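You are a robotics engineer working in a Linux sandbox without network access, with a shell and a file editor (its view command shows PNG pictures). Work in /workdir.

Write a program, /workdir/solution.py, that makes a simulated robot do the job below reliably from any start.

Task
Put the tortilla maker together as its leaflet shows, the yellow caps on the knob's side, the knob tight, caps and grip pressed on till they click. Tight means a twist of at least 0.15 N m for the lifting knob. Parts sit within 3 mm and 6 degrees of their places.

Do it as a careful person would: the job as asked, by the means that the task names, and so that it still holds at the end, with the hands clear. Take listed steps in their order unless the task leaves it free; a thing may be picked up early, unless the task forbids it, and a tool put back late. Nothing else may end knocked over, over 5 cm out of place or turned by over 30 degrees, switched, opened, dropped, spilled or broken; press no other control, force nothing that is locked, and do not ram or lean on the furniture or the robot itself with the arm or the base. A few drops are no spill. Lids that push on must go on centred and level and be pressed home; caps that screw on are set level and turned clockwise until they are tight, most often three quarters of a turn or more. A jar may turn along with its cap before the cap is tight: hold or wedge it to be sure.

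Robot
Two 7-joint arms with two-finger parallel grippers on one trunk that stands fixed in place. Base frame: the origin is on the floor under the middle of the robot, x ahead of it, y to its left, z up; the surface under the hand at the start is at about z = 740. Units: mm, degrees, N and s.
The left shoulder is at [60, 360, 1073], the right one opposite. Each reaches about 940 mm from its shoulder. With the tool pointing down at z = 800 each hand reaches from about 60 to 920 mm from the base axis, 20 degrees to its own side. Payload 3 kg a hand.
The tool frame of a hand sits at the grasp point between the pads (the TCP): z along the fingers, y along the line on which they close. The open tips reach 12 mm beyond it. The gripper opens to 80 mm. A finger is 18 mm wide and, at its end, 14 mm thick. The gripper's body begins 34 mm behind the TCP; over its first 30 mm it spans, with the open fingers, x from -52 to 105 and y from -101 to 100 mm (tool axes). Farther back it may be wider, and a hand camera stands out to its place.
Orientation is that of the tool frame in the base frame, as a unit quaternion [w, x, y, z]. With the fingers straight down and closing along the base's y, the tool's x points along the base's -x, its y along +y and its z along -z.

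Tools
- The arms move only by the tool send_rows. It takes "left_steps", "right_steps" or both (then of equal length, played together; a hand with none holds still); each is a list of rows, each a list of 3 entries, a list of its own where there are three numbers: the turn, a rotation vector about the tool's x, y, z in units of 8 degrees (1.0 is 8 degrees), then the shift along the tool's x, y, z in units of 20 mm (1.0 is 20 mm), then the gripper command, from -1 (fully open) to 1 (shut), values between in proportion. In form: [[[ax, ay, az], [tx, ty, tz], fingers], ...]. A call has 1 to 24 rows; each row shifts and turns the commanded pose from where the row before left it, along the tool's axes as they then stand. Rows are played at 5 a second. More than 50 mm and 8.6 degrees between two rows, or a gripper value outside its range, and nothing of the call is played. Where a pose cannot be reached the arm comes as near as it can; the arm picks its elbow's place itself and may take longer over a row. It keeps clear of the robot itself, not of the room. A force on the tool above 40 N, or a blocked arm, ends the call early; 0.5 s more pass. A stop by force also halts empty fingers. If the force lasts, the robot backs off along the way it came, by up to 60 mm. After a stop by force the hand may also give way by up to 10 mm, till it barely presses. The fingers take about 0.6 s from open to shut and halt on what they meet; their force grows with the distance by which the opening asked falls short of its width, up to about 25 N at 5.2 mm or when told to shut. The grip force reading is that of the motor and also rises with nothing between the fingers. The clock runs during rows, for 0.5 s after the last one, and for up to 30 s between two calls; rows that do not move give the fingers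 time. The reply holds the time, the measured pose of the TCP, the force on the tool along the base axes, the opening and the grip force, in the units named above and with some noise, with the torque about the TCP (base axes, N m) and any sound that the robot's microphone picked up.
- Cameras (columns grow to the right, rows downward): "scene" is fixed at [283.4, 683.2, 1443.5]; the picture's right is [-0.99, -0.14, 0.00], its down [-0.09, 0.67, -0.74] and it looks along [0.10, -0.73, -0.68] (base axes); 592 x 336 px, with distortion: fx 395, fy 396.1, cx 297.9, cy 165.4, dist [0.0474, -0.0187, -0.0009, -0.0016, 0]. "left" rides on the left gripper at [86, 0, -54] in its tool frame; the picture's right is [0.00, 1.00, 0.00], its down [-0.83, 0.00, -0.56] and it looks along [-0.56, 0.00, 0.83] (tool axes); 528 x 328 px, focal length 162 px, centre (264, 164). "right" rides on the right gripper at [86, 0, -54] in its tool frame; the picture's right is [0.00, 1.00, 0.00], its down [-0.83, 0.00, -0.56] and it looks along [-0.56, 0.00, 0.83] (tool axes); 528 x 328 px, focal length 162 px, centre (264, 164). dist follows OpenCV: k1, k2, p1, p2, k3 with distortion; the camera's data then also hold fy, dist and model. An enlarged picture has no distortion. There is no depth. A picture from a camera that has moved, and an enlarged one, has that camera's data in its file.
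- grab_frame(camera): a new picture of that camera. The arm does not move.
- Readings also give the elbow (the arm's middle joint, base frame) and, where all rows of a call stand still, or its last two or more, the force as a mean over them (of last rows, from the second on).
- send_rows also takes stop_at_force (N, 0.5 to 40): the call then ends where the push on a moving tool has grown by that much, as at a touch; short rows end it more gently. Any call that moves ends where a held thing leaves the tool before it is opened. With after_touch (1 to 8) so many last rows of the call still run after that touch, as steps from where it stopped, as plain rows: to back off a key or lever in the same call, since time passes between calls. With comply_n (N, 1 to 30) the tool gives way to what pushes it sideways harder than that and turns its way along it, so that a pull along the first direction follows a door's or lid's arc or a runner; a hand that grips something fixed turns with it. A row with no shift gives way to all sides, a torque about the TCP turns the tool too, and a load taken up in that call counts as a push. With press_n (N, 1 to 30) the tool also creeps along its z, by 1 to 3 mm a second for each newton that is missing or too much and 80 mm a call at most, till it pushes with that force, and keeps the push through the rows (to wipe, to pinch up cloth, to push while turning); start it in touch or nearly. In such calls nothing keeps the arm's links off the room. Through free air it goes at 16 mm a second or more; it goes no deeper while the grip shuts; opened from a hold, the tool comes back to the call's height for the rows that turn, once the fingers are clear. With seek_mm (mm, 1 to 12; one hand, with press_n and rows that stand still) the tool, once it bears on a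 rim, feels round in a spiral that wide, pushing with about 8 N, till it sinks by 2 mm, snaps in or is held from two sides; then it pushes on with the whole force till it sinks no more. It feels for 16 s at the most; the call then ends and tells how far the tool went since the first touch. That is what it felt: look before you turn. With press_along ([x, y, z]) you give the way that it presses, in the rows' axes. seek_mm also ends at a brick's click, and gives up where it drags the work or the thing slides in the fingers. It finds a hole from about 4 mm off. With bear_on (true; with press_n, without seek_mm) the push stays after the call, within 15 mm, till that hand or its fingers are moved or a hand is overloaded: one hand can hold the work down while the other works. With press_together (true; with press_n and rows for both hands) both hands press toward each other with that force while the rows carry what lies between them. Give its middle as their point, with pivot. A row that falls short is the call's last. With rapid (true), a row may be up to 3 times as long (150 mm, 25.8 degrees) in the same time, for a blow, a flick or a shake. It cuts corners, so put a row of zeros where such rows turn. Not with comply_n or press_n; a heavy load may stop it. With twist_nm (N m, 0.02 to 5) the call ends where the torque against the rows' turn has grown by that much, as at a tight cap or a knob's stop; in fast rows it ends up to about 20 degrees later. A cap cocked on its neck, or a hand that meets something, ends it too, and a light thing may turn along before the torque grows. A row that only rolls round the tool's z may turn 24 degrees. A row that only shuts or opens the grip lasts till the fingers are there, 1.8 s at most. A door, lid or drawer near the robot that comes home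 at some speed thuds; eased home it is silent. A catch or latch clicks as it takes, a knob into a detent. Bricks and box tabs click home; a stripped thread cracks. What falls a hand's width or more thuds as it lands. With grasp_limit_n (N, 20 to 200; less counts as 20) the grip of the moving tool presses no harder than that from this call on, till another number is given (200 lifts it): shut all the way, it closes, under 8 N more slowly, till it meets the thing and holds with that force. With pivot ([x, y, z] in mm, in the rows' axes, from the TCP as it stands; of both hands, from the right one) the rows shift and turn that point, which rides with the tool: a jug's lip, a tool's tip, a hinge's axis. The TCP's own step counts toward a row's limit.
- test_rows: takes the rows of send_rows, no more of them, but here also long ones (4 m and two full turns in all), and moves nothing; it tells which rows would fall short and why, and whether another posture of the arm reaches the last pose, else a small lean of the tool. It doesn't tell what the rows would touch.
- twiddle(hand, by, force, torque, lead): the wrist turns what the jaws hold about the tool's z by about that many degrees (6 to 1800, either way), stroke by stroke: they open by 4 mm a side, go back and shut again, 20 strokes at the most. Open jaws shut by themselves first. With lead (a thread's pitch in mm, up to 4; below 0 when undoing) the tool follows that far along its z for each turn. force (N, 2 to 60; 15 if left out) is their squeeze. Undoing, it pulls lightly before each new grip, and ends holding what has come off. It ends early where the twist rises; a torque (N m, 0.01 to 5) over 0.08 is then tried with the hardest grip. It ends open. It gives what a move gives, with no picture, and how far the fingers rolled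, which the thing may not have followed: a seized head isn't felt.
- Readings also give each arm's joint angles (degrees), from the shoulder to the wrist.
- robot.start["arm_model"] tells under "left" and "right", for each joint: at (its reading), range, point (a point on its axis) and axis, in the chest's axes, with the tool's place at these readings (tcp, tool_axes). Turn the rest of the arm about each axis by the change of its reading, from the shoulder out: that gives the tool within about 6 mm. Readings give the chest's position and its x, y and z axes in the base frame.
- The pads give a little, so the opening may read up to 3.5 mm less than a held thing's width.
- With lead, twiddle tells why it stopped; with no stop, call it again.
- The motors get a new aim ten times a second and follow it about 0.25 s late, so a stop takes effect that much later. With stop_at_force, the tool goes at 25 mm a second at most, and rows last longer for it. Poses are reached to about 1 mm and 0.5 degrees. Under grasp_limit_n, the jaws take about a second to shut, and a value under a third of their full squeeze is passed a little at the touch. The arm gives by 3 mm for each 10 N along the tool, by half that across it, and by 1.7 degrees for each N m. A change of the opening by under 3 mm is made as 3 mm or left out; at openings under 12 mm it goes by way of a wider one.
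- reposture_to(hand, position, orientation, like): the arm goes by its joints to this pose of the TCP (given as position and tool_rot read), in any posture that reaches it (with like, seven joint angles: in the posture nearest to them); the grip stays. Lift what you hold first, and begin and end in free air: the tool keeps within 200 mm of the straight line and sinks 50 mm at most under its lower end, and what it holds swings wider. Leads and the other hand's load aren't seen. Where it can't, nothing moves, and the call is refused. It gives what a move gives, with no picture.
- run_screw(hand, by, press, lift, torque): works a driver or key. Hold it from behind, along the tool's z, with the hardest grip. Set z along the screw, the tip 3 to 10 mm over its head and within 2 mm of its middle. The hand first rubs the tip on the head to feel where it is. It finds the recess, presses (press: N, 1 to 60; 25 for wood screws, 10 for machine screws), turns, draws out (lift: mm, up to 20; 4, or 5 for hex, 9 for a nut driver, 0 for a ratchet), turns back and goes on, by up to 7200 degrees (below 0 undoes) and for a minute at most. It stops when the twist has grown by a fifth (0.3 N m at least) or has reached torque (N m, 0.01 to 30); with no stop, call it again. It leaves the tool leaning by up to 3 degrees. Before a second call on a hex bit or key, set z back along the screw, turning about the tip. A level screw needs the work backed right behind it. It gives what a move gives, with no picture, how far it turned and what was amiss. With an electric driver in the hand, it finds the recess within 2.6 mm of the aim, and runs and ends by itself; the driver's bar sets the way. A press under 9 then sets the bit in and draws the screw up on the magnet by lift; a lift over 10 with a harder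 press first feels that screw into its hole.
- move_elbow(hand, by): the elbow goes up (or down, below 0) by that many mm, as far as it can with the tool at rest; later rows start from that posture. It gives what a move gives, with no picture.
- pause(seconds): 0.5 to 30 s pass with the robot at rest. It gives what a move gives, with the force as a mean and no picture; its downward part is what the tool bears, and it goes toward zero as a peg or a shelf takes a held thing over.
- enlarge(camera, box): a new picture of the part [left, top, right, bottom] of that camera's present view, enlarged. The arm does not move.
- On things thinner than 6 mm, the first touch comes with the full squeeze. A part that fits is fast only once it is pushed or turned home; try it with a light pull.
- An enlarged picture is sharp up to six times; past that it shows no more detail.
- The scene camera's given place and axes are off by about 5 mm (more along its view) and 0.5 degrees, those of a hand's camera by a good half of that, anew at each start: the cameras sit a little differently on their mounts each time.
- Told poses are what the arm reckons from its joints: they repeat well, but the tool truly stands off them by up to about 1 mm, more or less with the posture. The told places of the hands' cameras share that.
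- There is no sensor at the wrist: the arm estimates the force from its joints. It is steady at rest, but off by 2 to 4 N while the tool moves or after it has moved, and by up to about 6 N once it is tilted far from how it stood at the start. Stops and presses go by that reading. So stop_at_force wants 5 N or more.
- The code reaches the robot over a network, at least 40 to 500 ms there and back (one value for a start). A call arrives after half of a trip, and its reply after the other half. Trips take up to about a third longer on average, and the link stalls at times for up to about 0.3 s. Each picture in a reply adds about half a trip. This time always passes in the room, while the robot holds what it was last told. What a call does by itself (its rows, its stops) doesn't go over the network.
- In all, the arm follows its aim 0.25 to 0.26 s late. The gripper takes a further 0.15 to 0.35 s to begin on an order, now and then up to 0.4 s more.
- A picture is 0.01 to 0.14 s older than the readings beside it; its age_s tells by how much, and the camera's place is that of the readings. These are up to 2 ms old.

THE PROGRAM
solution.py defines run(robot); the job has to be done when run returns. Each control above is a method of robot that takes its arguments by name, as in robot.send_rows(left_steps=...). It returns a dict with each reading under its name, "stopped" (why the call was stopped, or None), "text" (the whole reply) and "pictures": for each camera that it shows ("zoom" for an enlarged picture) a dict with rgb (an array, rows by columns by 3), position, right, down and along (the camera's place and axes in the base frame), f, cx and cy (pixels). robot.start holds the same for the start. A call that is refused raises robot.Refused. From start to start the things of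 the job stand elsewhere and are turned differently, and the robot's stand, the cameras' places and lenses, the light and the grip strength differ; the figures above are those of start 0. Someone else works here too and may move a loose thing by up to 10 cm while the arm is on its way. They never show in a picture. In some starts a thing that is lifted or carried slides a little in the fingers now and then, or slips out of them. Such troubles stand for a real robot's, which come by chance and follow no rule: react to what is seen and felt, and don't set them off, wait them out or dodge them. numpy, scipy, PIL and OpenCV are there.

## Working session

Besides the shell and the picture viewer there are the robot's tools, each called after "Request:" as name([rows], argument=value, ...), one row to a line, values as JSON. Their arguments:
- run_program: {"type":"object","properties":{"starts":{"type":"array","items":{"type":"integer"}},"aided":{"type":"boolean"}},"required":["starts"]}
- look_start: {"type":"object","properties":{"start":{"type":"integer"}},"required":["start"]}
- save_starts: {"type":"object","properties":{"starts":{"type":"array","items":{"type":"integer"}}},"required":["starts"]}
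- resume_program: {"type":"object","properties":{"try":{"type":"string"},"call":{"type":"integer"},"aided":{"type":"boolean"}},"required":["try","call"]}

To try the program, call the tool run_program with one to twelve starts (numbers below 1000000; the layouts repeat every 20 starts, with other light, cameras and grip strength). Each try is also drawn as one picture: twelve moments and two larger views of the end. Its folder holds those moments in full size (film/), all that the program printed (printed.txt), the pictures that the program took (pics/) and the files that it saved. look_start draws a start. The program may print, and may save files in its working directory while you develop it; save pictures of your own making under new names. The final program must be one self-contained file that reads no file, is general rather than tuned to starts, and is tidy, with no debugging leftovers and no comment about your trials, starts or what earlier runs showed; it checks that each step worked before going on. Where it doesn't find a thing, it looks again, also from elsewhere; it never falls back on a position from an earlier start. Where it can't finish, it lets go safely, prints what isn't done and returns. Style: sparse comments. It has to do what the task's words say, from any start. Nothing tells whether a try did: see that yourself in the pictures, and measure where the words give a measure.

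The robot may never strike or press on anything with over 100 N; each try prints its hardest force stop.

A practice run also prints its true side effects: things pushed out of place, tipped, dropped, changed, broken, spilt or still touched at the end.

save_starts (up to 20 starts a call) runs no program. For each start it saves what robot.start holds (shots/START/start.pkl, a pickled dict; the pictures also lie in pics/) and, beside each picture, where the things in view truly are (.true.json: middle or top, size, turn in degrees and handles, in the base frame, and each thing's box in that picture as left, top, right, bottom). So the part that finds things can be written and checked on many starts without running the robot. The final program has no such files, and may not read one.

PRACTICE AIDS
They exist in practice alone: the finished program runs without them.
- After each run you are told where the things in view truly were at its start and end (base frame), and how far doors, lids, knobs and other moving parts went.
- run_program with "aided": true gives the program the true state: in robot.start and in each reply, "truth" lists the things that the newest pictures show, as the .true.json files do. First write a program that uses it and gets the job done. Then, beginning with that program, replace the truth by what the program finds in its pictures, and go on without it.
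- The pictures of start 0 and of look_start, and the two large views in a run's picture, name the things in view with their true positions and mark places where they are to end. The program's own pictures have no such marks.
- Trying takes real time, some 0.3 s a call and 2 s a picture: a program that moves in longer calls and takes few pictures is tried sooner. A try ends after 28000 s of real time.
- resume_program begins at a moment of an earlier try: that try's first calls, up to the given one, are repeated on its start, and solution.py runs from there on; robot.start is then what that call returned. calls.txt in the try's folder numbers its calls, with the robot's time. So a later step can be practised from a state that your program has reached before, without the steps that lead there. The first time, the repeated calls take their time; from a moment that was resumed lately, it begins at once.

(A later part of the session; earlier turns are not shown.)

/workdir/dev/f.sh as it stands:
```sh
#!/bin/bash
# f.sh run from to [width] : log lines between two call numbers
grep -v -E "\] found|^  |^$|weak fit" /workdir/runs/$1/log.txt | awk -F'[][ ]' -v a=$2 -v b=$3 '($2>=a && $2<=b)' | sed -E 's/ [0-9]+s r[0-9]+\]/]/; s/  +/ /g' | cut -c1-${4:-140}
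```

Request:
run_program(starts=[126,123,101,102,104,105,109,111,113,114,119,100])

```text
start 126: the program ran to its end; ended at 1951 s after 1241 calls; force stops 0; side effects: none; picture: runs/042_start126/film.png
truly, at the start (base frame, mm): tortilla maker base middle [509.0, -61.0, 752.0], turned 89.0 degrees; press liner middle [643.0, -316.0, 751.0], turned -93.0 degrees; short press post middle [429.0, 328.0, 773.0], turned -139.0 degrees; short press post middle [500.0, 248.0, 755.0], turned 94.0 degrees; tall press post middle [374.0, 133.0, 785.0], turned -174.0 degrees; tall press post middle [630.0, 349.0, 785.0], turned -38.0 degrees; pressing plate middle [621.0, 139.0, 762.0], turned -101.0 degrees; press lever middle [608.0, 281.0, 751.0], turned -86.0 degrees; hinge pin middle [410.0, -298.0, 755.0], turned -3.0 degrees; hinge pin middle [450.0, -300.0, 755.0], turned -3.0 degrees; lifting knob middle [721.0, -453.0, 754.0], turned 81.0 degrees; pin cap middle [404.0, -388.0, 755.0], turned -3.0 degrees; pin cap middle [444.0, -390.0, 755.0], turned -3.0 degrees; lever grip middle [489.0, -341.0, 759.0], turned -3.0 degrees; pin rest middle [450.0, -339.0, 747.0], turned -93.0 degrees; post holder middle [430.0, 147.0, 750.0], turned -90.0 degrees
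truly, at the end (base frame, mm): tortilla maker base middle [509.0, -60.0, 752.0], turned 89.0 degrees; press liner middle [509.0, -46.0, 771.0], turned 89.0 degrees; short press post middle [407.0, -31.0, 781.0], turned 88.0 degrees; short press post middle [405.0, -83.0, 781.0], turned -91.0 degrees; tall press post middle [611.0, -88.0, 793.0], turned 88.0 degrees; tall press post middle [613.0, -36.0, 793.0], turned -91.0 degrees; pressing plate middle [494.0, -59.0, 786.0], turned 88.0 degrees; press lever middle [493.0, -59.0, 820.0], turned 89.0 degrees; hinge pin middle [406.0, -60.0, 797.0], turned 1.0 degrees; hinge pin middle [611.0, -65.0, 820.0], turned 178.0 degrees; lifting knob middle [561.0, -6.0, 798.0], turned -5.0 degrees; pin cap middle [613.0, -17.0, 820.0], turned 178.0 degrees; pin cap middle [407.0, -11.0, 797.0], turned 176.0 degrees; lever grip middle [353.0, -55.0, 820.0], turned 88.0 degrees
175 no way to bring the short post to its place
233 no way to bring the short post to its place
291 no way to bring the short post to its place
1026 something has been moved
1083 the cap does not lie as it did

start 123: the program ran to its end; ended at 2904 s after 2456 calls; force stops 0; side effects: none; picture: runs/042_start123/film.png
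truly, at the start (base frame, mm): tortilla maker base middle [429.0, -116.0, 752.0], turned -95.0 degrees; press liner middle [553.0, -341.0, 751.0], turned 90.0 degrees; short press post middle [324.0, 47.0, 777.0], turned 178.0 degrees; short press post middle [290.0, 115.0, 773.0], turned 21.0 degrees; tall press post middle [270.0, 198.0, 785.0], turned 125.0 degrees; tall press post middle [485.0, 291.0, 785.0], turned 91.0 degrees; pressing plate middle [503.0, 115.0, 762.0], turned -89.0 degrees; press lever middle [514.0, 230.0, 751.0], turned -90.0 degrees; hinge pin middle [336.0, -296.0, 755.0], turned 1.0 degrees; hinge pin middle [376.0, -296.0, 755.0], turned 1.0 degrees; lifting knob middle [273.0, -441.0, 754.0], turned 70.0 degrees; pin cap middle [336.0, -387.0, 755.0], turned 0.0 degrees; pin cap middle [376.0, -387.0, 755.0], turned 0.0 degrees; lever grip middle [418.0, -334.0, 759.0], turned 0.0 degrees; pin rest middle [379.0, -335.0, 747.0], turned -90.0 degrees; post holder middle [358.0, 97.0, 750.0], turned -92.0 degrees
truly, at the end (base frame, mm): tortilla maker base middle [424.0, -133.0, 752.0], turned -85.0 degrees; press liner middle [425.0, -146.0, 771.0], turned -85.0 degrees; short press post middle [529.0, -150.0, 781.0], turned 95.0 degrees; short press post middle [524.0, -98.0, 781.0], turned 95.0 degrees; tall press post middle [324.0, -170.0, 794.0], turned 95.0 degrees; tall press post middle [319.0, -116.0, 793.0], turned -85.0 degrees; pressing plate middle [440.0, -131.0, 786.0], turned -85.0 degrees; press lever middle [427.0, -136.0, 820.0], turned -85.0 degrees; hinge pin middle [516.0, 84.0, 747.0], turned 109.0 degrees; hinge pin middle [526.0, -120.0, 797.0], turned 0.0 degrees; lifting knob middle [379.0, -191.0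, 798.0], turned -86.0 degrees; pin cap middle [336.0, -387.0, 755.0], turned 0.0 degrees; pin cap middle [376.0, -387.0, 755.0], turned 0.0 degrees; lever grip middle [418.0, -334.0, 759.0], turned 0.0 degrees; red tape gun middle [456.0, 467.0, 769.0], turned 5.0 degrees
104 something has been moved
841 the pin does not go through
1049 the pin does not go through
1307 the pin does not go through
1514 the pin does not go through
1748 the pin does not go through
2013 the pin does not go through
2234 the pin does not go through
2443 the pin does not go through
Stopped, because the pin does not go through. Not done: the lever's pin, the first cap, the second cap, the grip, straightening the lever.

start 101: the program ran to its end; ended at 1186 s after 932 calls; force stops 0; side effects: none; picture: runs/042_start101/film.png
truly, at the start (base frame, mm): tortilla maker base middle [703.0, -71.0, 752.0], turned -97.0 degrees; press liner middle [879.0, -352.0, 751.0], turned -105.0 degrees; short press post middle [523.0, -80.0, 773.0], turned 35.0 degrees; short press post middle [472.0, 45.0, 773.0], turned 105.0 degrees; tall press post middle [619.0, 296.0, 785.0], turned 85.0 degrees; tall press post middle [702.0, 348.0, 785.0], turned -140.0 degrees; pressing plate middle [712.0, 155.0, 762.0], turned -91.0 degrees; press lever middle [797.0, 273.0, 751.0], turned -90.0 degrees; hinge pin middle [555.0, -251.0, 755.0], turned -31.0 degrees; hinge pin middle [589.0, -272.0, 755.0], turned -31.0 degrees; lifting knob middle [546.0, -482.0, 754.0], turned -113.0 degrees; pin cap middle [506.0, -327.0, 755.0], turned -32.0 degrees; pin cap middle [540.0, -349.0, 755.0], turned -32.0 degrees; lever grip middle [604.0, -327.0, 759.0], turned -32.0 degrees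; pin rest middle [570.0, -306.0, 747.0], turned -122.0 degrees; post holder middle [530.0, 147.0, 750.0], turned -90.0 degrees
truly, at the end (base frame, mm): tortilla maker base middle [635.0, -71.0, 752.0], turned -98.0 degrees; press liner middle [634.0, -85.0, 771.0], turned -98.0 degrees; short press post middle [734.0, -111.0, 781.0], turned -98.0 degrees; short press post middle [741.0, -60.0, 781.0], turned 82.0 degrees; tall press post middle [530.0, -84.0, 793.0], turned -98.0 degrees; tall press post middle [537.0, -32.0, 793.0], turned 82.0 degrees; pressing plate middle [651.0, -74.0, 786.0], turned -98.0 degrees; press lever middle [650.0, -73.0, 820.0], turned -98.0 degrees; hinge pin middle [737.0, -83.0, 796.0], turned 172.0 degrees; hinge pin middle [534.0, -55.0, 820.0], turned -8.0 degrees; lifting knob middle [578.0, -119.0, 798.0], turned -22.0 degrees; pin cap middle [527.0, -103.0, 820.0], turned -6.0 degrees; pin cap middle [731.0, -131.0, 796.0], turned -8.0 degrees; lever grip middle [789.0, -92.0, 820.0], turned 83.0 degrees
100 something has been moved

start 102: the program ran to its end; ended at 1141 s after 873 calls; force stops 0; side effects: none; picture: runs/042_start102/film.png
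truly, at the start (base frame, mm): tortilla maker base middle [665.0, -51.0, 752.0], turned -90.0 degrees; press liner middle [768.0, -261.0, 751.0], turned -85.0 degrees; short press post middle [483.0, 287.0, 773.0], turned 69.0 degrees; short press post middle [447.0, 193.0, 773.0], turned 173.0 degrees; tall press post middle [850.0, 9.0, 785.0], turned -162.0 degrees; tall press post middle [481.0, -119.0, 785.0], turned -23.0 degrees; pressing plate middle [736.0, 155.0, 762.0], turned -97.0 degrees; press lever middle [712.0, 310.0, 751.0], turned -93.0 degrees; hinge pin middle [518.0, -257.0, 755.0], turned -2.0 degrees; hinge pin middle [558.0, -259.0, 755.0], turned -2.0 degrees; lifting knob middle [529.0, -454.0, 754.0], turned 6.0 degrees; pin cap middle [513.0, -347.0, 755.0], turned -3.0 degrees; pin cap middle [553.0, -349.0, 755.0], turned -3.0 degrees; lever grip middle [598.0, -299.0, 759.0], turned -2.0 degrees; pin rest middle [558.0, -297.0, 747.0], turned -93.0 degrees; post holder middle [530.0, 147.0, 750.0], turned -90.0 degrees
truly, at the end (base frame, mm): tortilla maker base middle [635.0, -53.0, 752.0], turned -89.0 degrees; press liner middle [637.0, -67.0, 771.0], turned -89.0 degrees; short press post middle [738.0, -27.0, 781.0], turned -89.0 degrees; short press post middle [739.0, -79.0, 781.0], turned -90.0 degrees; tall press post middle [533.0, -80.0, 793.0], turned 90.0 degrees; tall press post middle [532.0, -28.0, 793.0], turned 90.0 degrees; pressing plate middle [651.0, -54.0, 786.0], turned -90.0 degrees; press lever middle [650.0, -53.0, 820.0], turned -89.0 degrees; hinge pin middle [739.0, -50.0, 797.0], turned -2.0 degrees; hinge pin middle [532.0, -51.0, 820.0], turned -179.0 degrees; lifting knob middle [586.0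, -109.0, 798.0], turned 107.0 degrees; pin cap middle [533.0, -100.0, 820.0], turned 1.0 degrees; pin cap middle [739.0, -99.0, 797.0], turned -3.0 degrees; lever grip middle [790.0, -52.0, 820.0], turned 91.0 degrees

start 104: the program ran to its end; ended at 2110 s after 2029 calls; force stops 1, the hardest at 40 N; side effects: none; picture: runs/042_start104/film.png
truly, at the start (base frame, mm): tortilla maker base middle [537.0, -55.0, 752.0], turned -91.0 degrees; press liner middle [606.0, -281.0, 751.0], turned 0.0 degrees; short press post middle [377.0, -66.0, 773.0], turned 67.0 degrees; short press post middle [341.0, 308.0, 773.0], turned 114.0 degrees; tall press post middle [364.0, -18.0, 785.0], turned 12.0 degrees; tall press post middle [609.0, 403.0, 785.0], turned -69.0 degrees; pressing plate middle [540.0, 142.0, 762.0], turned -94.0 degrees; press lever middle [614.0, 280.0, 751.0], turned -82.0 degrees; hinge pin middle [382.0, -294.0, 755.0], turned -13.0 degrees; hinge pin middle [421.0, -304.0, 755.0], turned -13.0 degrees; lifting knob middle [614.0, -420.0, 754.0], turned 85.0 degrees; pin cap middle [359.0, -382.0, 755.0], turned -14.0 degrees; pin cap middle [398.0, -392.0, 755.0], turned -14.0 degrees; lever grip middle [452.0, -351.0, 759.0], turned -14.0 degrees; pin rest middle [413.0, -342.0, 747.0], turned -104.0 degrees; tortilla maker leaflet middle [837.0, -36.0, 873.0], turned -90.0 degrees
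truly, at the end (base frame, mm): tortilla maker base middle [536.0, -72.0, 752.0], turned -88.0 degrees; press liner middle [536.0, -86.0, 771.0], turned -88.0 degrees; short press post middle [638.0, -44.0, 781.0], turned 92.0 degrees; short press post middle [639.0, -96.0, 781.0], turned 92.0 degrees; tall press post middle [432.0, -49.0, 793.0], turned 91.0 degrees; tall press post middle [434.0, -102.0, 793.0], turned 92.0 degrees; pressing plate middle [552.0, -71.0, 786.0], turned -89.0 degrees; press lever middle [550.0, -72.0, 820.0], turned -88.0 degrees; hinge pin middle [639.0, -67.0, 796.0], turned 1.0 degrees; hinge pin middle [432.0, -73.0, 820.0], turned -178.0 degrees; lifting knob middle [487.0, -128.0, 798.0], turned -180.0 degrees; pin cap middle [434.0, -121.0, 820.0], turned -178.0 degrees; pin cap middle [640.0, -116.0, 796.0], turned 2.0 degrees; lever grip middle [690.0, -68.0, 820.0], turned 92.0 degrees
208 the tall post slipped out of the fingers
322 the tall post slipped out of the fingers
608 the pin does not go through
1151 the pin does not go through
1366 the pin does not go through
1370 the pin slipped out of the fingers
1573 the pin does not go through
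1777 the pin is not in its place

start 105: the program ran to its end; ended at 1468 s after 984 calls; force stops 0; side effects: none; picture: runs/042_start105/film.png
truly, at the start (base frame, mm): tortilla maker base middle [727.0, -55.0, 752.0], turned 90.0 degrees; press liner middle [755.0, -258.0, 751.0], turned 153.0 degrees; short press post middle [602.0, 132.0, 755.0], turned -98.0 degrees; short press post middle [484.0, -81.0, 773.0], turned -72.0 degrees; tall press post middle [537.0, -81.0, 785.0], turned -28.0 degrees; tall press post middle [621.0, 284.0, 785.0], turned 9.0 degrees; pressing plate middle [744.0, 137.0, 762.0], turned -87.0 degrees; press lever middle [796.0, 298.0, 751.0], turned -83.0 degrees; hinge pin middle [492.0, -253.0, 755.0], turned 12.0 degrees; hinge pin middle [531.0, -245.0, 755.0], turned 12.0 degrees; lifting knob middle [668.0, -405.0, 754.0], turned 125.0 degrees; pin cap middle [509.0, -342.0, 755.0], turned 12.0 degrees; pin cap middle [548.0, -333.0, 755.0], turned 12.0 degrees; lever grip middle [579.0, -274.0, 759.0], turned 12.0 degrees; post holder middle [523.0, 129.0, 750.0], turned -104.0 degrees; pin rest middle [541.0, -282.0, 747.0], turned -78.0 degrees
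truly, at the end (base frame, mm): tortilla maker base middle [634.0, -52.0, 752.0], turned 92.0 degrees; press liner middle [634.0, -38.0, 771.0], turned 92.0 degrees; short press post middle [532.0, -81.0, 781.0], turned 92.0 degrees; short press post middle [530.0, -29.0, 781.0], turned -88.0 degrees; tall press post middle [737.0, -73.0, 793.0], turned -88.0 degrees; tall press post middle [735.0, -21.0, 793.0], turned -88.0 degrees; pressing plate middle [618.0, -52.0, 786.0], turned 92.0 degrees; press lever middle [617.0, -51.0, 820.0], turned 92.0 degrees; hinge pin middle [531.0, -58.0, 796.0], turned 2.0 degrees; hinge pin middle [736.0, -50.0, 820.0], turned -178.0 degrees; lifting knob middle [682.0, 6.0, 798.0], turned 147.0 degrees; pin cap middle [529.0, -9.0, 796.0], turned -178.0 degrees; pin cap middle [734.0, -1.0, 820.0], turned -178.0 degrees; lever grip middle [478.0, -57.0, 820.0], turned 92.0 degrees

start 109: the program ran to its end; ended at 1120 s after 838 calls; force stops 0; side effects: none; picture: runs/042_start109/film.png
truly, at the start (base frame, mm): tortilla maker base middle [751.0, -105.0, 752.0], turned -90.0 degrees; press liner middle [786.0, -290.0, 751.0], turned -175.0 degrees; short press post middle [534.0, -165.0, 773.0], turned -10.0 degrees; short press post middle [590.0, -132.0, 773.0], turned 142.0 degrees; tall press post middle [528.0, 38.0, 785.0], turned 155.0 degrees; tall press post middle [647.0, 328.0, 785.0], turned -77.0 degrees; pressing plate middle [764.0, 117.0, 762.0], turned -93.0 degrees; press lever middle [751.0, 235.0, 751.0], turned -89.0 degrees; hinge pin middle [539.0, -319.0, 755.0], turned 13.0 degrees; hinge pin middle [578.0, -310.0, 755.0], turned 13.0 degrees; lifting knob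 middle [833.0, -429.0, 754.0], turned 74.0 degrees; pin cap middle [558.0, -407.0, 755.0], turned 12.0 degrees; pin cap middle [597.0, -399.0, 755.0], turned 12.0 degrees; lever grip middle [627.0, -339.0, 759.0], turned 13.0 degrees; post holder middle [580.0, 97.0, 750.0], turned -90.0 degrees; pin rest middle [588.0, -347.0, 747.0], turned -78.0 degrees
truly, at the end (base frame, mm): tortilla maker base middle [636.0, -107.0, 752.0], turned -91.0 degrees; press liner middle [636.0, -121.0, 771.0], turned -91.0 degrees; short press post middle [740.0, -83.0, 781.0], turned -91.0 degrees; short press post middle [739.0, -135.0, 781.0], turned -91.0 degrees; tall press post middle [534.0, -80.0, 793.0], turned 89.0 degrees; tall press post middle [533.0, -132.0, 793.0], turned 89.0 degrees; pressing plate middle [652.0, -108.0, 786.0], turned -91.0 degrees; press lever middle [652.0, -108.0, 820.0], turned -91.0 degrees; hinge pin middle [740.0, -106.0, 796.0], turned 179.0 degrees; hinge pin middle [534.0, -103.0, 820.0], turned -1.0 degrees; lifting knob middle [585.0, -161.0, 798.0], turned -49.0 degrees; pin cap middle [533.0, -152.0, 820.0], turned 179.0 degrees; pin cap middle [739.0, -155.0, 796.0], turned -1.0 degrees; lever grip middle [792.0, -110.0, 820.0], turned 89.0 degrees

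start 111: the program ran to its end; ended at 1034 s after 856 calls; force stops 0; side effects: none; picture: runs/042_start111/film.png
truly, at the start (base frame, mm): tortilla maker base middle [550.0, -62.0, 752.0], turned -91.0 degrees; press liner middle [642.0, -289.0, 751.0], turned -91.0 degrees; short press post middle [385.0, -214.0, 773.0], turned 25.0 degrees; short press post middle [389.0, -147.0, 773.0], turned 31.0 degrees; tall press post middle [368.0, 217.0, 785.0], turned -119.0 degrees; tall press post middle [388.0, 302.0, 785.0], turned -149.0 degrees; pressing plate middle [634.0, 138.0, 762.0], turned -91.0 degrees; press lever middle [664.0, 275.0, 751.0], turned -79.0 degrees; hinge pin middle [436.0, -300.0, 755.0], turned 0.0 degrees; hinge pin middle [476.0, -301.0, 755.0], turned 0.0 degrees; lifting knob middle [371.0, -386.0, 754.0], turned -142.0 degrees; pin cap middle [433.0, -391.0, 755.0], turned -1.0 degrees; pin cap middle [473.0, -391.0, 755.0], turned -1.0 degrees; lever grip middle [516.0, -340.0, 759.0], turned -1.0 degrees; pin rest middle [477.0, -339.0, 747.0], turned -91.0 degrees; post holder middle [430.0, 147.0, 750.0], turned -90.0 degrees
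truly, at the end (base frame, mm): tortilla maker base middle [550.0, -64.0, 752.0], turned -90.0 degrees; press liner middle [550.0, -77.0, 771.0], turned -90.0 degrees; short press post middle [653.0, -89.0, 781.0], turned 90.0 degrees; short press post middle [653.0, -37.0, 781.0], turned 90.0 degrees; tall press post middle [447.0, -90.0, 793.0], turned 90.0 degrees; tall press post middle [447.0, -38.0, 793.0], turned 90.0 degrees; pressing plate middle [565.0, -64.0, 786.0], turned -90.0 degrees; press lever middle [566.0, -63.0, 820.0], turned -90.0 degrees; hinge pin middle [653.0, -60.0, 796.0], turned 0.0 degrees; hinge pin middle [447.0, -60.0, 820.0], turned 0.0 degrees; lifting knob middle [500.0, -119.0, 798.0], turned -70.0 degrees; pin cap middle [448.0, -109.0, 820.0], turned 0.0 degrees; pin cap middle [653.0, -108.0, 796.0], turned 0.0 degrees; lever grip middle [705.0, -62.0, 820.0], turned 90.0 degrees

start 113: the program ran to its end; ended at 1246 s after 1047 calls; force stops 0; side effects: none; picture: runs/042_start113/film.png
truly, at the start (base frame, mm): tortilla maker base middle [570.0, -109.0, 752.0], turned -86.0 degrees; press liner middle [672.0, -357.0, 751.0], turned -173.0 degrees; short press post middle [396.0, -201.0, 773.0], turned 90.0 degrees; short press post middle [363.0, 20.0, 773.0], turned 53.0 degrees; tall press post middle [370.0, 88.0, 785.0], turned 15.0 degrees; tall press post middle [454.0, 257.0, 785.0], turned 114.0 degrees; pressing plate middle [643.0, 108.0, 762.0], turned -90.0 degrees; press lever middle [635.0, 268.0, 751.0], turned -102.0 degrees; hinge pin middle [420.0, -311.0, 755.0], turned 4.0 degrees; hinge pin middle [460.0, -309.0, 755.0], turned 4.0 degrees; lifting knob middle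 [472.0, -515.0, 754.0], turned 169.0 degrees; pin cap middle [425.0, -402.0, 755.0], turned 4.0 degrees; pin cap middle [464.0, -399.0, 755.0], turned 4.0 degrees; lever grip middle [503.0, -344.0, 759.0], turned 4.0 degrees; pin rest middle [464.0, -347.0, 747.0], turned -86.0 degrees; post holder middle [430.0, 97.0, 750.0], turned -90.0 degrees
truly, at the end (base frame, mm): tortilla maker base middle [569.0, -109.0, 752.0], turned -86.0 degrees; press liner middle [570.0, -122.0, 771.0], turned -86.0 degrees; short press post middle [670.0, -77.0, 781.0], turned -86.0 degrees; short press post middle [673.0, -128.0, 781.0], turned 93.0 degrees; tall press post middle [468.0, -141.0, 793.0], turned -87.0 degrees; tall press post middle [465.0, -89.0, 793.0], turned 93.0 degrees; pressing plate middle [584.0, -107.0, 786.0], turned -87.0 degrees; press lever middle [585.0, -108.0, 820.0], turned -87.0 degrees; hinge pin middle [671.0, -100.0, 796.0], turned -176.0 degrees; hinge pin middle [466.0, -112.0, 820.0], turned 3.0 degrees; lifting knob middle [522.0, -166.0, 798.0], turned -93.0 degrees; pin cap middle [674.0, -148.0, 796.0], turned 4.0 degrees; pin cap middle [469.0, -161.0, 820.0], turned -177.0 degrees; lever grip middle [724.0, -100.0, 820.0], turned 93.0 degrees
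truly, parts that move: brown carton right bottom flap turns from 90 (shut) to 0 (open) degrees: -0 at the start, -0 to -0 on the way, -0 at the end
142 the short post slipped out of the fingers
682 the lever slipped out of the fingers
684 the left arm did not arrive (None)

start 114: the program ran to its end; ended at 955 s after 818 calls; force stops 0; side effects: none; picture: runs/042_start114/film.png
truly, at the start (base frame, mm): tortilla maker base middle [548.0, -140.0, 752.0], turned -89.0 degrees; press liner middle [698.0, -350.0, 751.0], turned -93.0 degrees; short press post middle [382.0, 64.0, 773.0], turned 56.0 degrees; short press post middle [345.0, 170.0, 773.0], turned 23.0 degrees; tall press post middle [466.0, -16.0, 785.0], turned -41.0 degrees; tall press post middle [377.0, -171.0, 785.0], turned 113.0 degrees; pressing plate middle [604.0, 88.0, 762.0], turned -92.0 degrees; press lever middle [602.0, 286.0, 751.0], turned -116.0 degrees; hinge pin middle [388.0, -342.0, 755.0], turned -4.0 degrees; hinge pin middle [427.0, -345.0, 755.0], turned -4.0 degrees; lifting knob middle [485.0, -533.0, 754.0], turned 45.0 degrees; pin cap middle [379.0, -432.0, 755.0], turned -4.0 degrees; pin cap middle [419.0, -435.0, 755.0], turned -4.0 degrees; lever grip middle [466.0, -387.0, 759.0], turned -4.0 degrees; pin rest middle [427.0, -384.0, 747.0], turned -94.0 degrees; post holder middle [430.0, 97.0, 750.0], turned -90.0 degrees
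truly, at the end (base frame, mm): tortilla maker base middle [548.0, -140.0, 752.0], turned -88.0 degrees; press liner middle [548.0, -153.0, 771.0], turned -88.0 degrees; short press post middle [650.0, -111.0, 781.0], turned 92.0 degrees; short press post middle [651.0, -163.0, 781.0], turned 92.0 degrees; tall press post middle [444.0, -117.0, 793.0], turned 91.0 degrees; tall press post middle [446.0, -169.0, 793.0], turned 91.0 degrees; pressing plate middle [563.0, -139.0, 786.0], turned -88.0 degrees; press lever middle [563.0, -140.0, 820.0], turned -89.0 degrees; hinge pin middle [651.0, -135.0, 796.0], turned 2.0 degrees; hinge pin middle [445.0, -140.0, 820.0], turned -178.0 degrees; lifting knob middle [499.0, -196.0, 798.0], turned 154.0 degrees; pin cap middle [446.0, -189.0, 820.0], turned -179.0 degrees; pin cap middle [652.0, -184.0, 796.0], turned 2.0 degrees; lever grip middle [703.0, -136.0, 820.0], turned 91.0 degrees

start 119: the program ran to its end; ended at 1205 s after 1088 calls; force stops 0; side effects: none; picture: runs/042_start119/film.png
truly, at the start (base frame, mm): tortilla maker base middle [469.0, -113.0, 752.0], turned -92.0 degrees; press liner middle [649.0, -465.0, 751.0], turned -51.0 degrees; short press post middle [283.0, -45.0, 773.0], turned 99.0 degrees; short press post middle [516.0, 310.0, 773.0], turned -111.0 degrees; tall press post middle [297.0, -90.0, 785.0], turned -144.0 degrees; tall press post middle [502.0, 356.0, 785.0], turned 180.0 degrees; pressing plate middle [527.0, 113.0, 762.0], turned -82.0 degrees; press lever middle [508.0, 240.0, 751.0], turned -89.0 degrees; hinge pin middle [304.0, -316.0, 755.0], turned 3.0 degrees; hinge pin middle [344.0, -315.0, 755.0], turned 3.0 degrees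; lifting knob middle [380.0, -533.0, 754.0], turned -107.0 degrees; pin cap middle [307.0, -407.0, 755.0], turned 2.0 degrees; pin cap middle [347.0, -405.0, 755.0], turned 2.0 degrees; lever grip middle [387.0, -351.0, 759.0], turned 2.0 degrees; pin rest middle [348.0, -353.0, 747.0], turned -88.0 degrees; post holder middle [330.0, 97.0, 750.0], turned -90.0 degrees
truly, at the end (base frame, mm): tortilla maker base middle [469.0, -113.0, 752.0], turned -91.0 degrees; press liner middle [469.0, -127.0, 771.0], turned -91.0 degrees; short press post middle [572.0, -90.0, 781.0], turned 89.0 degrees; short press post middle [571.0, -141.0, 781.0], turned -91.0 degrees; tall press post middle [367.0, -85.0, 793.0], turned -91.0 degrees; tall press post middle [365.0, -137.0, 793.0], turned 89.0 degrees; pressing plate middle [485.0, -114.0, 786.0], turned -91.0 degrees; press lever middle [484.0, -115.0, 820.0], turned -91.0 degrees; hinge pin middle [572.0, -113.0, 796.0], turned -1.0 degrees; hinge pin middle [366.0, -108.0, 820.0], turned 179.0 degrees; lifting knob middle [417.0, -167.0, 798.0], turned 13.0 degrees; pin cap middle [364.0, -157.0, 820.0], turned -180.0 degrees; pin cap middle [571.0, -162.0, 796.0], turned -1.0 degrees; lever grip middle [623.0, -118.0, 820.0], turned -93.0 degrees; red tape gun middle [455.0, 467.0, 769.0], turned 5.0 degrees
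106 the liner does not lie as it did
189 the liner slipped out of the fingers
923 the grip slipped out of the fingers

start 100: the program ran to its end; ended at 1489 s after 945 calls; force stops 0; side effects: none; picture: runs/042_start100/film.png
truly, at the start (base frame, mm): tortilla maker base middle [455.0, -65.0, 752.0], turned -90.0 degrees; press liner middle [485.0, -307.0, 751.0], turned 86.0 degrees; short press post middle [302.0, 307.0, 773.0], turned 173.0 degrees; short press post middle [275.0, -84.0, 773.0], turned 129.0 degrees; tall press post middle [257.0, 96.0, 785.0], turned -10.0 degrees; tall press post middle [672.0, 70.0, 785.0], turned -20.0 degrees; pressing plate middle [496.0, 143.0, 762.0], turned -90.0 degrees; press lever middle [542.0, 279.0, 751.0], turned -100.0 degrees; hinge pin middle [283.0, -242.0, 755.0], turned -4.0 degrees; hinge pin middle [323.0, -245.0, 755.0], turned -4.0 degrees; lifting knob middle [332.0, -429.0, 754.0], turned 81.0 degrees; pin cap middle [274.0, -332.0, 755.0], turned -5.0 degrees; pin cap middle [314.0, -335.0, 755.0], turned -5.0 degrees; lever grip middle [361.0, -287.0, 759.0], turned -5.0 degrees; post holder middle [330.0, 147.0, 750.0], turned -90.0 degrees; pin rest middle [322.0, -284.0, 747.0], turned -95.0 degrees
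truly, at the end (base frame, mm): tortilla maker base middle [455.0, -64.0, 752.0], turned -90.0 degrees; press liner middle [455.0, -77.0, 771.0], turned -90.0 degrees; short press post middle [558.0, -90.0, 781.0], turned -90.0 degrees; short press post middle [558.0, -38.0, 781.0], turned 90.0 degrees; tall press post middle [352.0, -90.0, 793.0], turned 90.0 degrees; tall press post middle [352.0, -38.0, 793.0], turned -90.0 degrees; pressing plate middle [471.0, -64.0, 786.0], turned -90.0 degrees; press lever middle [470.0, -64.0, 820.0], turned -90.0 degrees; hinge pin middle [558.0, -61.0, 796.0], turned 180.0 degrees; hinge pin middle [352.0, -61.0, 820.0], turned 0.0 degrees; lifting knob middle [405.0, -119.0, 798.0], turned -9.0 degrees; pin cap middle [558.0, -109.0, 796.0], turned 0.0 degrees; pin cap middle [352.0, -110.0, 820.0], turned 0.0 degrees; lever grip middle [610.0, -65.0, 820.0], turned -91.0 degrees
```

```bash
cd /workdir; grep -n "lever\|FAILED" runs/042_start123/log.txt | grep -v "^.*File\|weak\|take" | sed -E 's/^[0-9]+://; s/ [0-9]+s r[0-9]+\]/]/; s/  +/ /g' | cut -c1-130 | head -18; python3 dev/pins.py 042; dev/f.sh 042_start123 690 760 110 | grep "feed\|align\|anchor\|blind\|midw\|take" | head -24
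```

```text
[100] found ['lever'] lever [514.59 229.49 751. ] 0.92
[104] FAILED Failed('something has been moved') 
[645] inspect lever [(0.97, 157)] [1.09 0.23 0. ] 0.03
[658] align lever daim [-0.39 -0.45 -8.4 ] 0.23 hold [-4.98 0.05 15.46] base [ 427.09 -115.49 738.67] [ -0. -0. -95.24]
[663] align lever daim [-0.47 0.33 -0.01] 0.05 hold [-4.98 0.08 15.45] base [ 426.62 -115.2 738.67] [ -0. -0. -95.23]
[672] check lever 0.94 [ 0.27 2.91 -0.47] [-0.94 0. -0.22]
[676] true_up lever 0.80 [0.07 2.3 0. ] [-0.53 2.3 0. ]
[692] true_up lever 0.80 [0.67 0.01 0. ] [0.1 0.01 0. ]
[841] FAILED Failed('the pin does not go through') 
[908] true_up lever 0.79 [3.2 1.2 0. ] [2.74 1.2 0. ]
[922] true_up lever 0.74 [ 0.29 -0.19 0. ] [ 0.79 -0.19 0. ]
[1049] FAILED Failed('the pin does not go through') 
[1116] true_up lever 0.75 [3.28 0.8 0. ] [2.71 0.8 0. ]
[1132] true_up lever 0.79 [-0.25 -0.1 0. ] [ 1.41 -0.11 0. ]
[1148] true_up lever 0.78 [ 0.25 -0.41 0. ] [ 1.48 -0.41 0. ]
[1164] true_up lever 0.79 [-0.85 -0.17 0. ] [ 1.43 -0.18 0. ]
[1177] true_up lever 0.79 [ 0.39 -0.56 0. ] [ 0.83 -0.56 0. ]
[1307] FAILED Failed('the pin does not go through') 
('13', -10) 2_105r:18[-68]
('13', 0) 2_100l:16 2_102l:16 2_104l:41[-60]! 2_104l:45[-70,-58]! 2_104l:45[-69,-57]! 2_104l:22[-70,-51]! 2_111l:20[-46,-16] 2_113l:15 2_114l:15 2_119l:17[-48] 2_123l:43[-70,-58]! 2_123l:42[-70,-60]! 2_123l:43[-71,-59]! 2_123l:41[-59]! 2_123l:40[-61]! 2_123l:47[-71,-59]! 2_123l:41[-61]! 2_123l:43[-71,-59]! 2_126r:16
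('13', 10) 2_101l:22[-14] 2_109l:16
('9', 0) 2_100l:17 2_102l:15 2_104l:46[-74,-51]! 2_104l:20[-73,-5] 2_105r:16 2_111l:16 2_113l:17 2_114l:16 2_119l:16 2_123l:16 2_126r:20[-49]
('9', 10) 2_101l:16 2_109l:16
[692] take pin left [ 336.15 -295. 754.5 ] 10.43 [ -0. -170. -0.]
[703] blind 0.96 0.96 0.12
[709] blind 0.77 0.75 0.38
[714] take pin left [511.11 83.36 745.5 ] 4.87 [ 0. 180. 0.]
[730] anchor [-0.4 -0.05 0. ]
[730] align pin daim [-0.85 -8.46 -0.48] 0.10 hold [7.9 0.09 5.81] base [ 428.01 -116.01 738.67] [ -0. -0. -95
[735] anchor [-0.68 -0.07 0. ]
[735] align pin daim [ 0.1 0.25 -0.06] 0.06 hold [8.04 0.06 5.75] base [ 428.15 -115.6 738.67] [ -0. -0. -95.1
[738] feed -87.00 0 head [-87.28 -0.63 -0.3 ] F [ 0.93 0.79 -2.1 ] False base [0.06 0.16 0. ] 0.03
[740] feed -81.28 0 head [-81.05 -0.46 -0.3 ] F [-0.22 0.18 -1. ] False base [ 0.08 0.01 -0. ] 0.01
[742] feed -75.05 0 head [-74.93 -0.4 0.3 ] F [-1.12 0.2 -2.3 ] False base [-0.31 0.02 0. ] 0.04
[744] feed -68.93 0 head [-70.37 0.08 0.47] F [-3.55 1.48 -1. ] False base [ 0.06 -0.25 -0. ] 0.01
[746] feed -64.37 0 head [-70.47 1.32 -0.5 ] F [-1.92 0.13 -2.3 ] True base [ 2.3 -0.5 0. ] 0.65
[748] feed -72.97 1 head [-71.97 -0.08 0.3 ] F [ 1.22 -0.2 -3. ] False base [-0.6 -0.26 0. ] 0.23
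[750] feed -64.47 1 head [-64.59 0.13 -0.1 ] F [ 0.27 -0.88 -1.3 ] False base [0.32 0.34 0. ] 0.18
[752] feed -58.59 0 head [-60.34 -0.25 -0.41] F [-3.5 -0.18 -0.6 ] False base [0.29 0.18 0. ] 0.04
[753] midway 0.87 [-0.21 0.05 0.23]
[755] feed -54.34 0 head [-58.49 0.93 -0.43] F [-7.95 -0.94 1.5 ] False base [ 1.06 -0.65 0. ] 0.29
[756] midway 0.92 [0.02 0.03 0.12]
[758] feed -60.99 1 head [-61.37 0.31 -0.61] F [ 1.1 1.39 -1.9 ] False base [ 0.1 -0.01 -0. ] 0.05
[760] feed -52.49 1 head [-59.89 -0.05 -1.02] F [-1.34 0.5 -1.3 ] True base [0.04 0.18 0. ] 0.01
```

```bash
cd /workdir && grep "true_up lever" runs/042_start123/log.txt | tail -n +10 | sed -E 's/ [0-9]+s r[0-9]+\] true_up lever/]/; s/  +/ /g' | tr '\n' ';' | cut -c1-900; echo; grep "true_up lever\|check lever" runs/042_start104/log.txt | sed -E 's/ [0-9]+s r[0-9]+\] (true_up|check) lever/]/; s/  +/ /g' | tr '\n' ';'; python3 -c "
import cv2,glob,numpy as np
f=sorted(glob.glob('runs/042_start123/fit_0692*lever*'))+sorted(glob.glob('runs/042_start123/fit_0672*lever*'))
im=np.vstack([cv2.imread(x)[:,:1056] for x in f]); cv2.imwrite('view/out.png',im)"
```

```text
[1373] 0.74 [3.38 0.38 0. ] [2.7 0.38 0. ];[1389] 0.84 [0.17 0.16 0. ] [0.45 0.16 0. ];[1581] 0.75 [3.52 0.98 0. ] [2.66 0.98 0. ];[1597] 0.78 [-0.03 0.76 0. ] [1.37 0.75 0. ];[1609] 0.79 [-0.2 -0.87 0. ] [ 1.17 -0.88 0. ];[1625] 0.79 [ 0.01 -0.42 0. ] [-0.96 -0.42 0. ];[1815] 0.73 [3.19 0.99 0. ] [2.64 0.99 0. ];[1831] 0.83 [-0.05 0.08 0. ] [1.57 0.07 0. ];[1844] 0.85 [-0.25 -1.34 0. ] [ 1.3 -1.35 0. ];[1860] 0.84 [0.49 0.76 0. ] [1.68 0.76 0. ];[1876] 0.83 [-0.5 -0.26 0. ] [ 1.56 -0.27 0. ];[2080] 0.74 [3.27 0.03 0. ] [2.72 0.03 0. ];[2096] 0.80 [-0.71 -0.17 0. ] [ 1.3 -0.18 0. ];[2109] 0.79 [0.82 0.1 0. ] [0.97 0.1 0. ];[2301] 0.76 [3.28 1.59 0. ] [2.78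 1.59 0. ];[2314] 0.77 [0.48 0.15 0. ] [1.03 0.15 0. ];

[990] 0.93 [-0.2 0.93 0.57] [-0.99 -0.05 -0.36];[994] 0.70 [-1.37 0.87 0. ] [-0.69 0.87 0. ];[1010] 0.81 [ 0.23 -0. 0. ] [-1.75 -0.01 0. ];[1026] 0.79 [0.83 0. 0. ] [0.57 0. 0. ];[1217] 0.75 [ 3.18 -1.64 0. ] [ 3.11 -1.64 0. ];[1234] 0.82 [0.67 0.46 0. ] [0.99 0.45 0. ];[1429] 0.76 [ 3.29 -0.28 0. ] [ 3.09 -0.28 0. ];[1445] 0.78 [-0.99 0.49 0. ] [-0.66 0.49 0. ];[1639] 0.92 [ 3.29 -7.17 0. ] [ 3.1 -7.17 0. ];[1655] 0.97 [0.65 1.09 0. ] [-1.03 1.08 0. ];[1671] 0.96 [-0.13 -0.94 0. ] [-1.76 -0.94 0. ];[1687] 0.95 [-0.79 0.51 0. ] [-0.3 0.51 0. ];[1703] 0.99 [-0.21 -1.23 0. ] [-0.34 -1.23 0. ];[1977] 0.89 [0.62 0.67 0. ] [1.55 0.67 0. ];[1994] 0.98 [0.68 1.22 0. ] [1.15 1.22 0. ];[2010] 0.98 [-0.3 0.47 0. ] [-1.78 0.47 0. ];[2026] 0.95 [ 0.54 -0. 0. ] [-1.13 -0.01 0. ];
```

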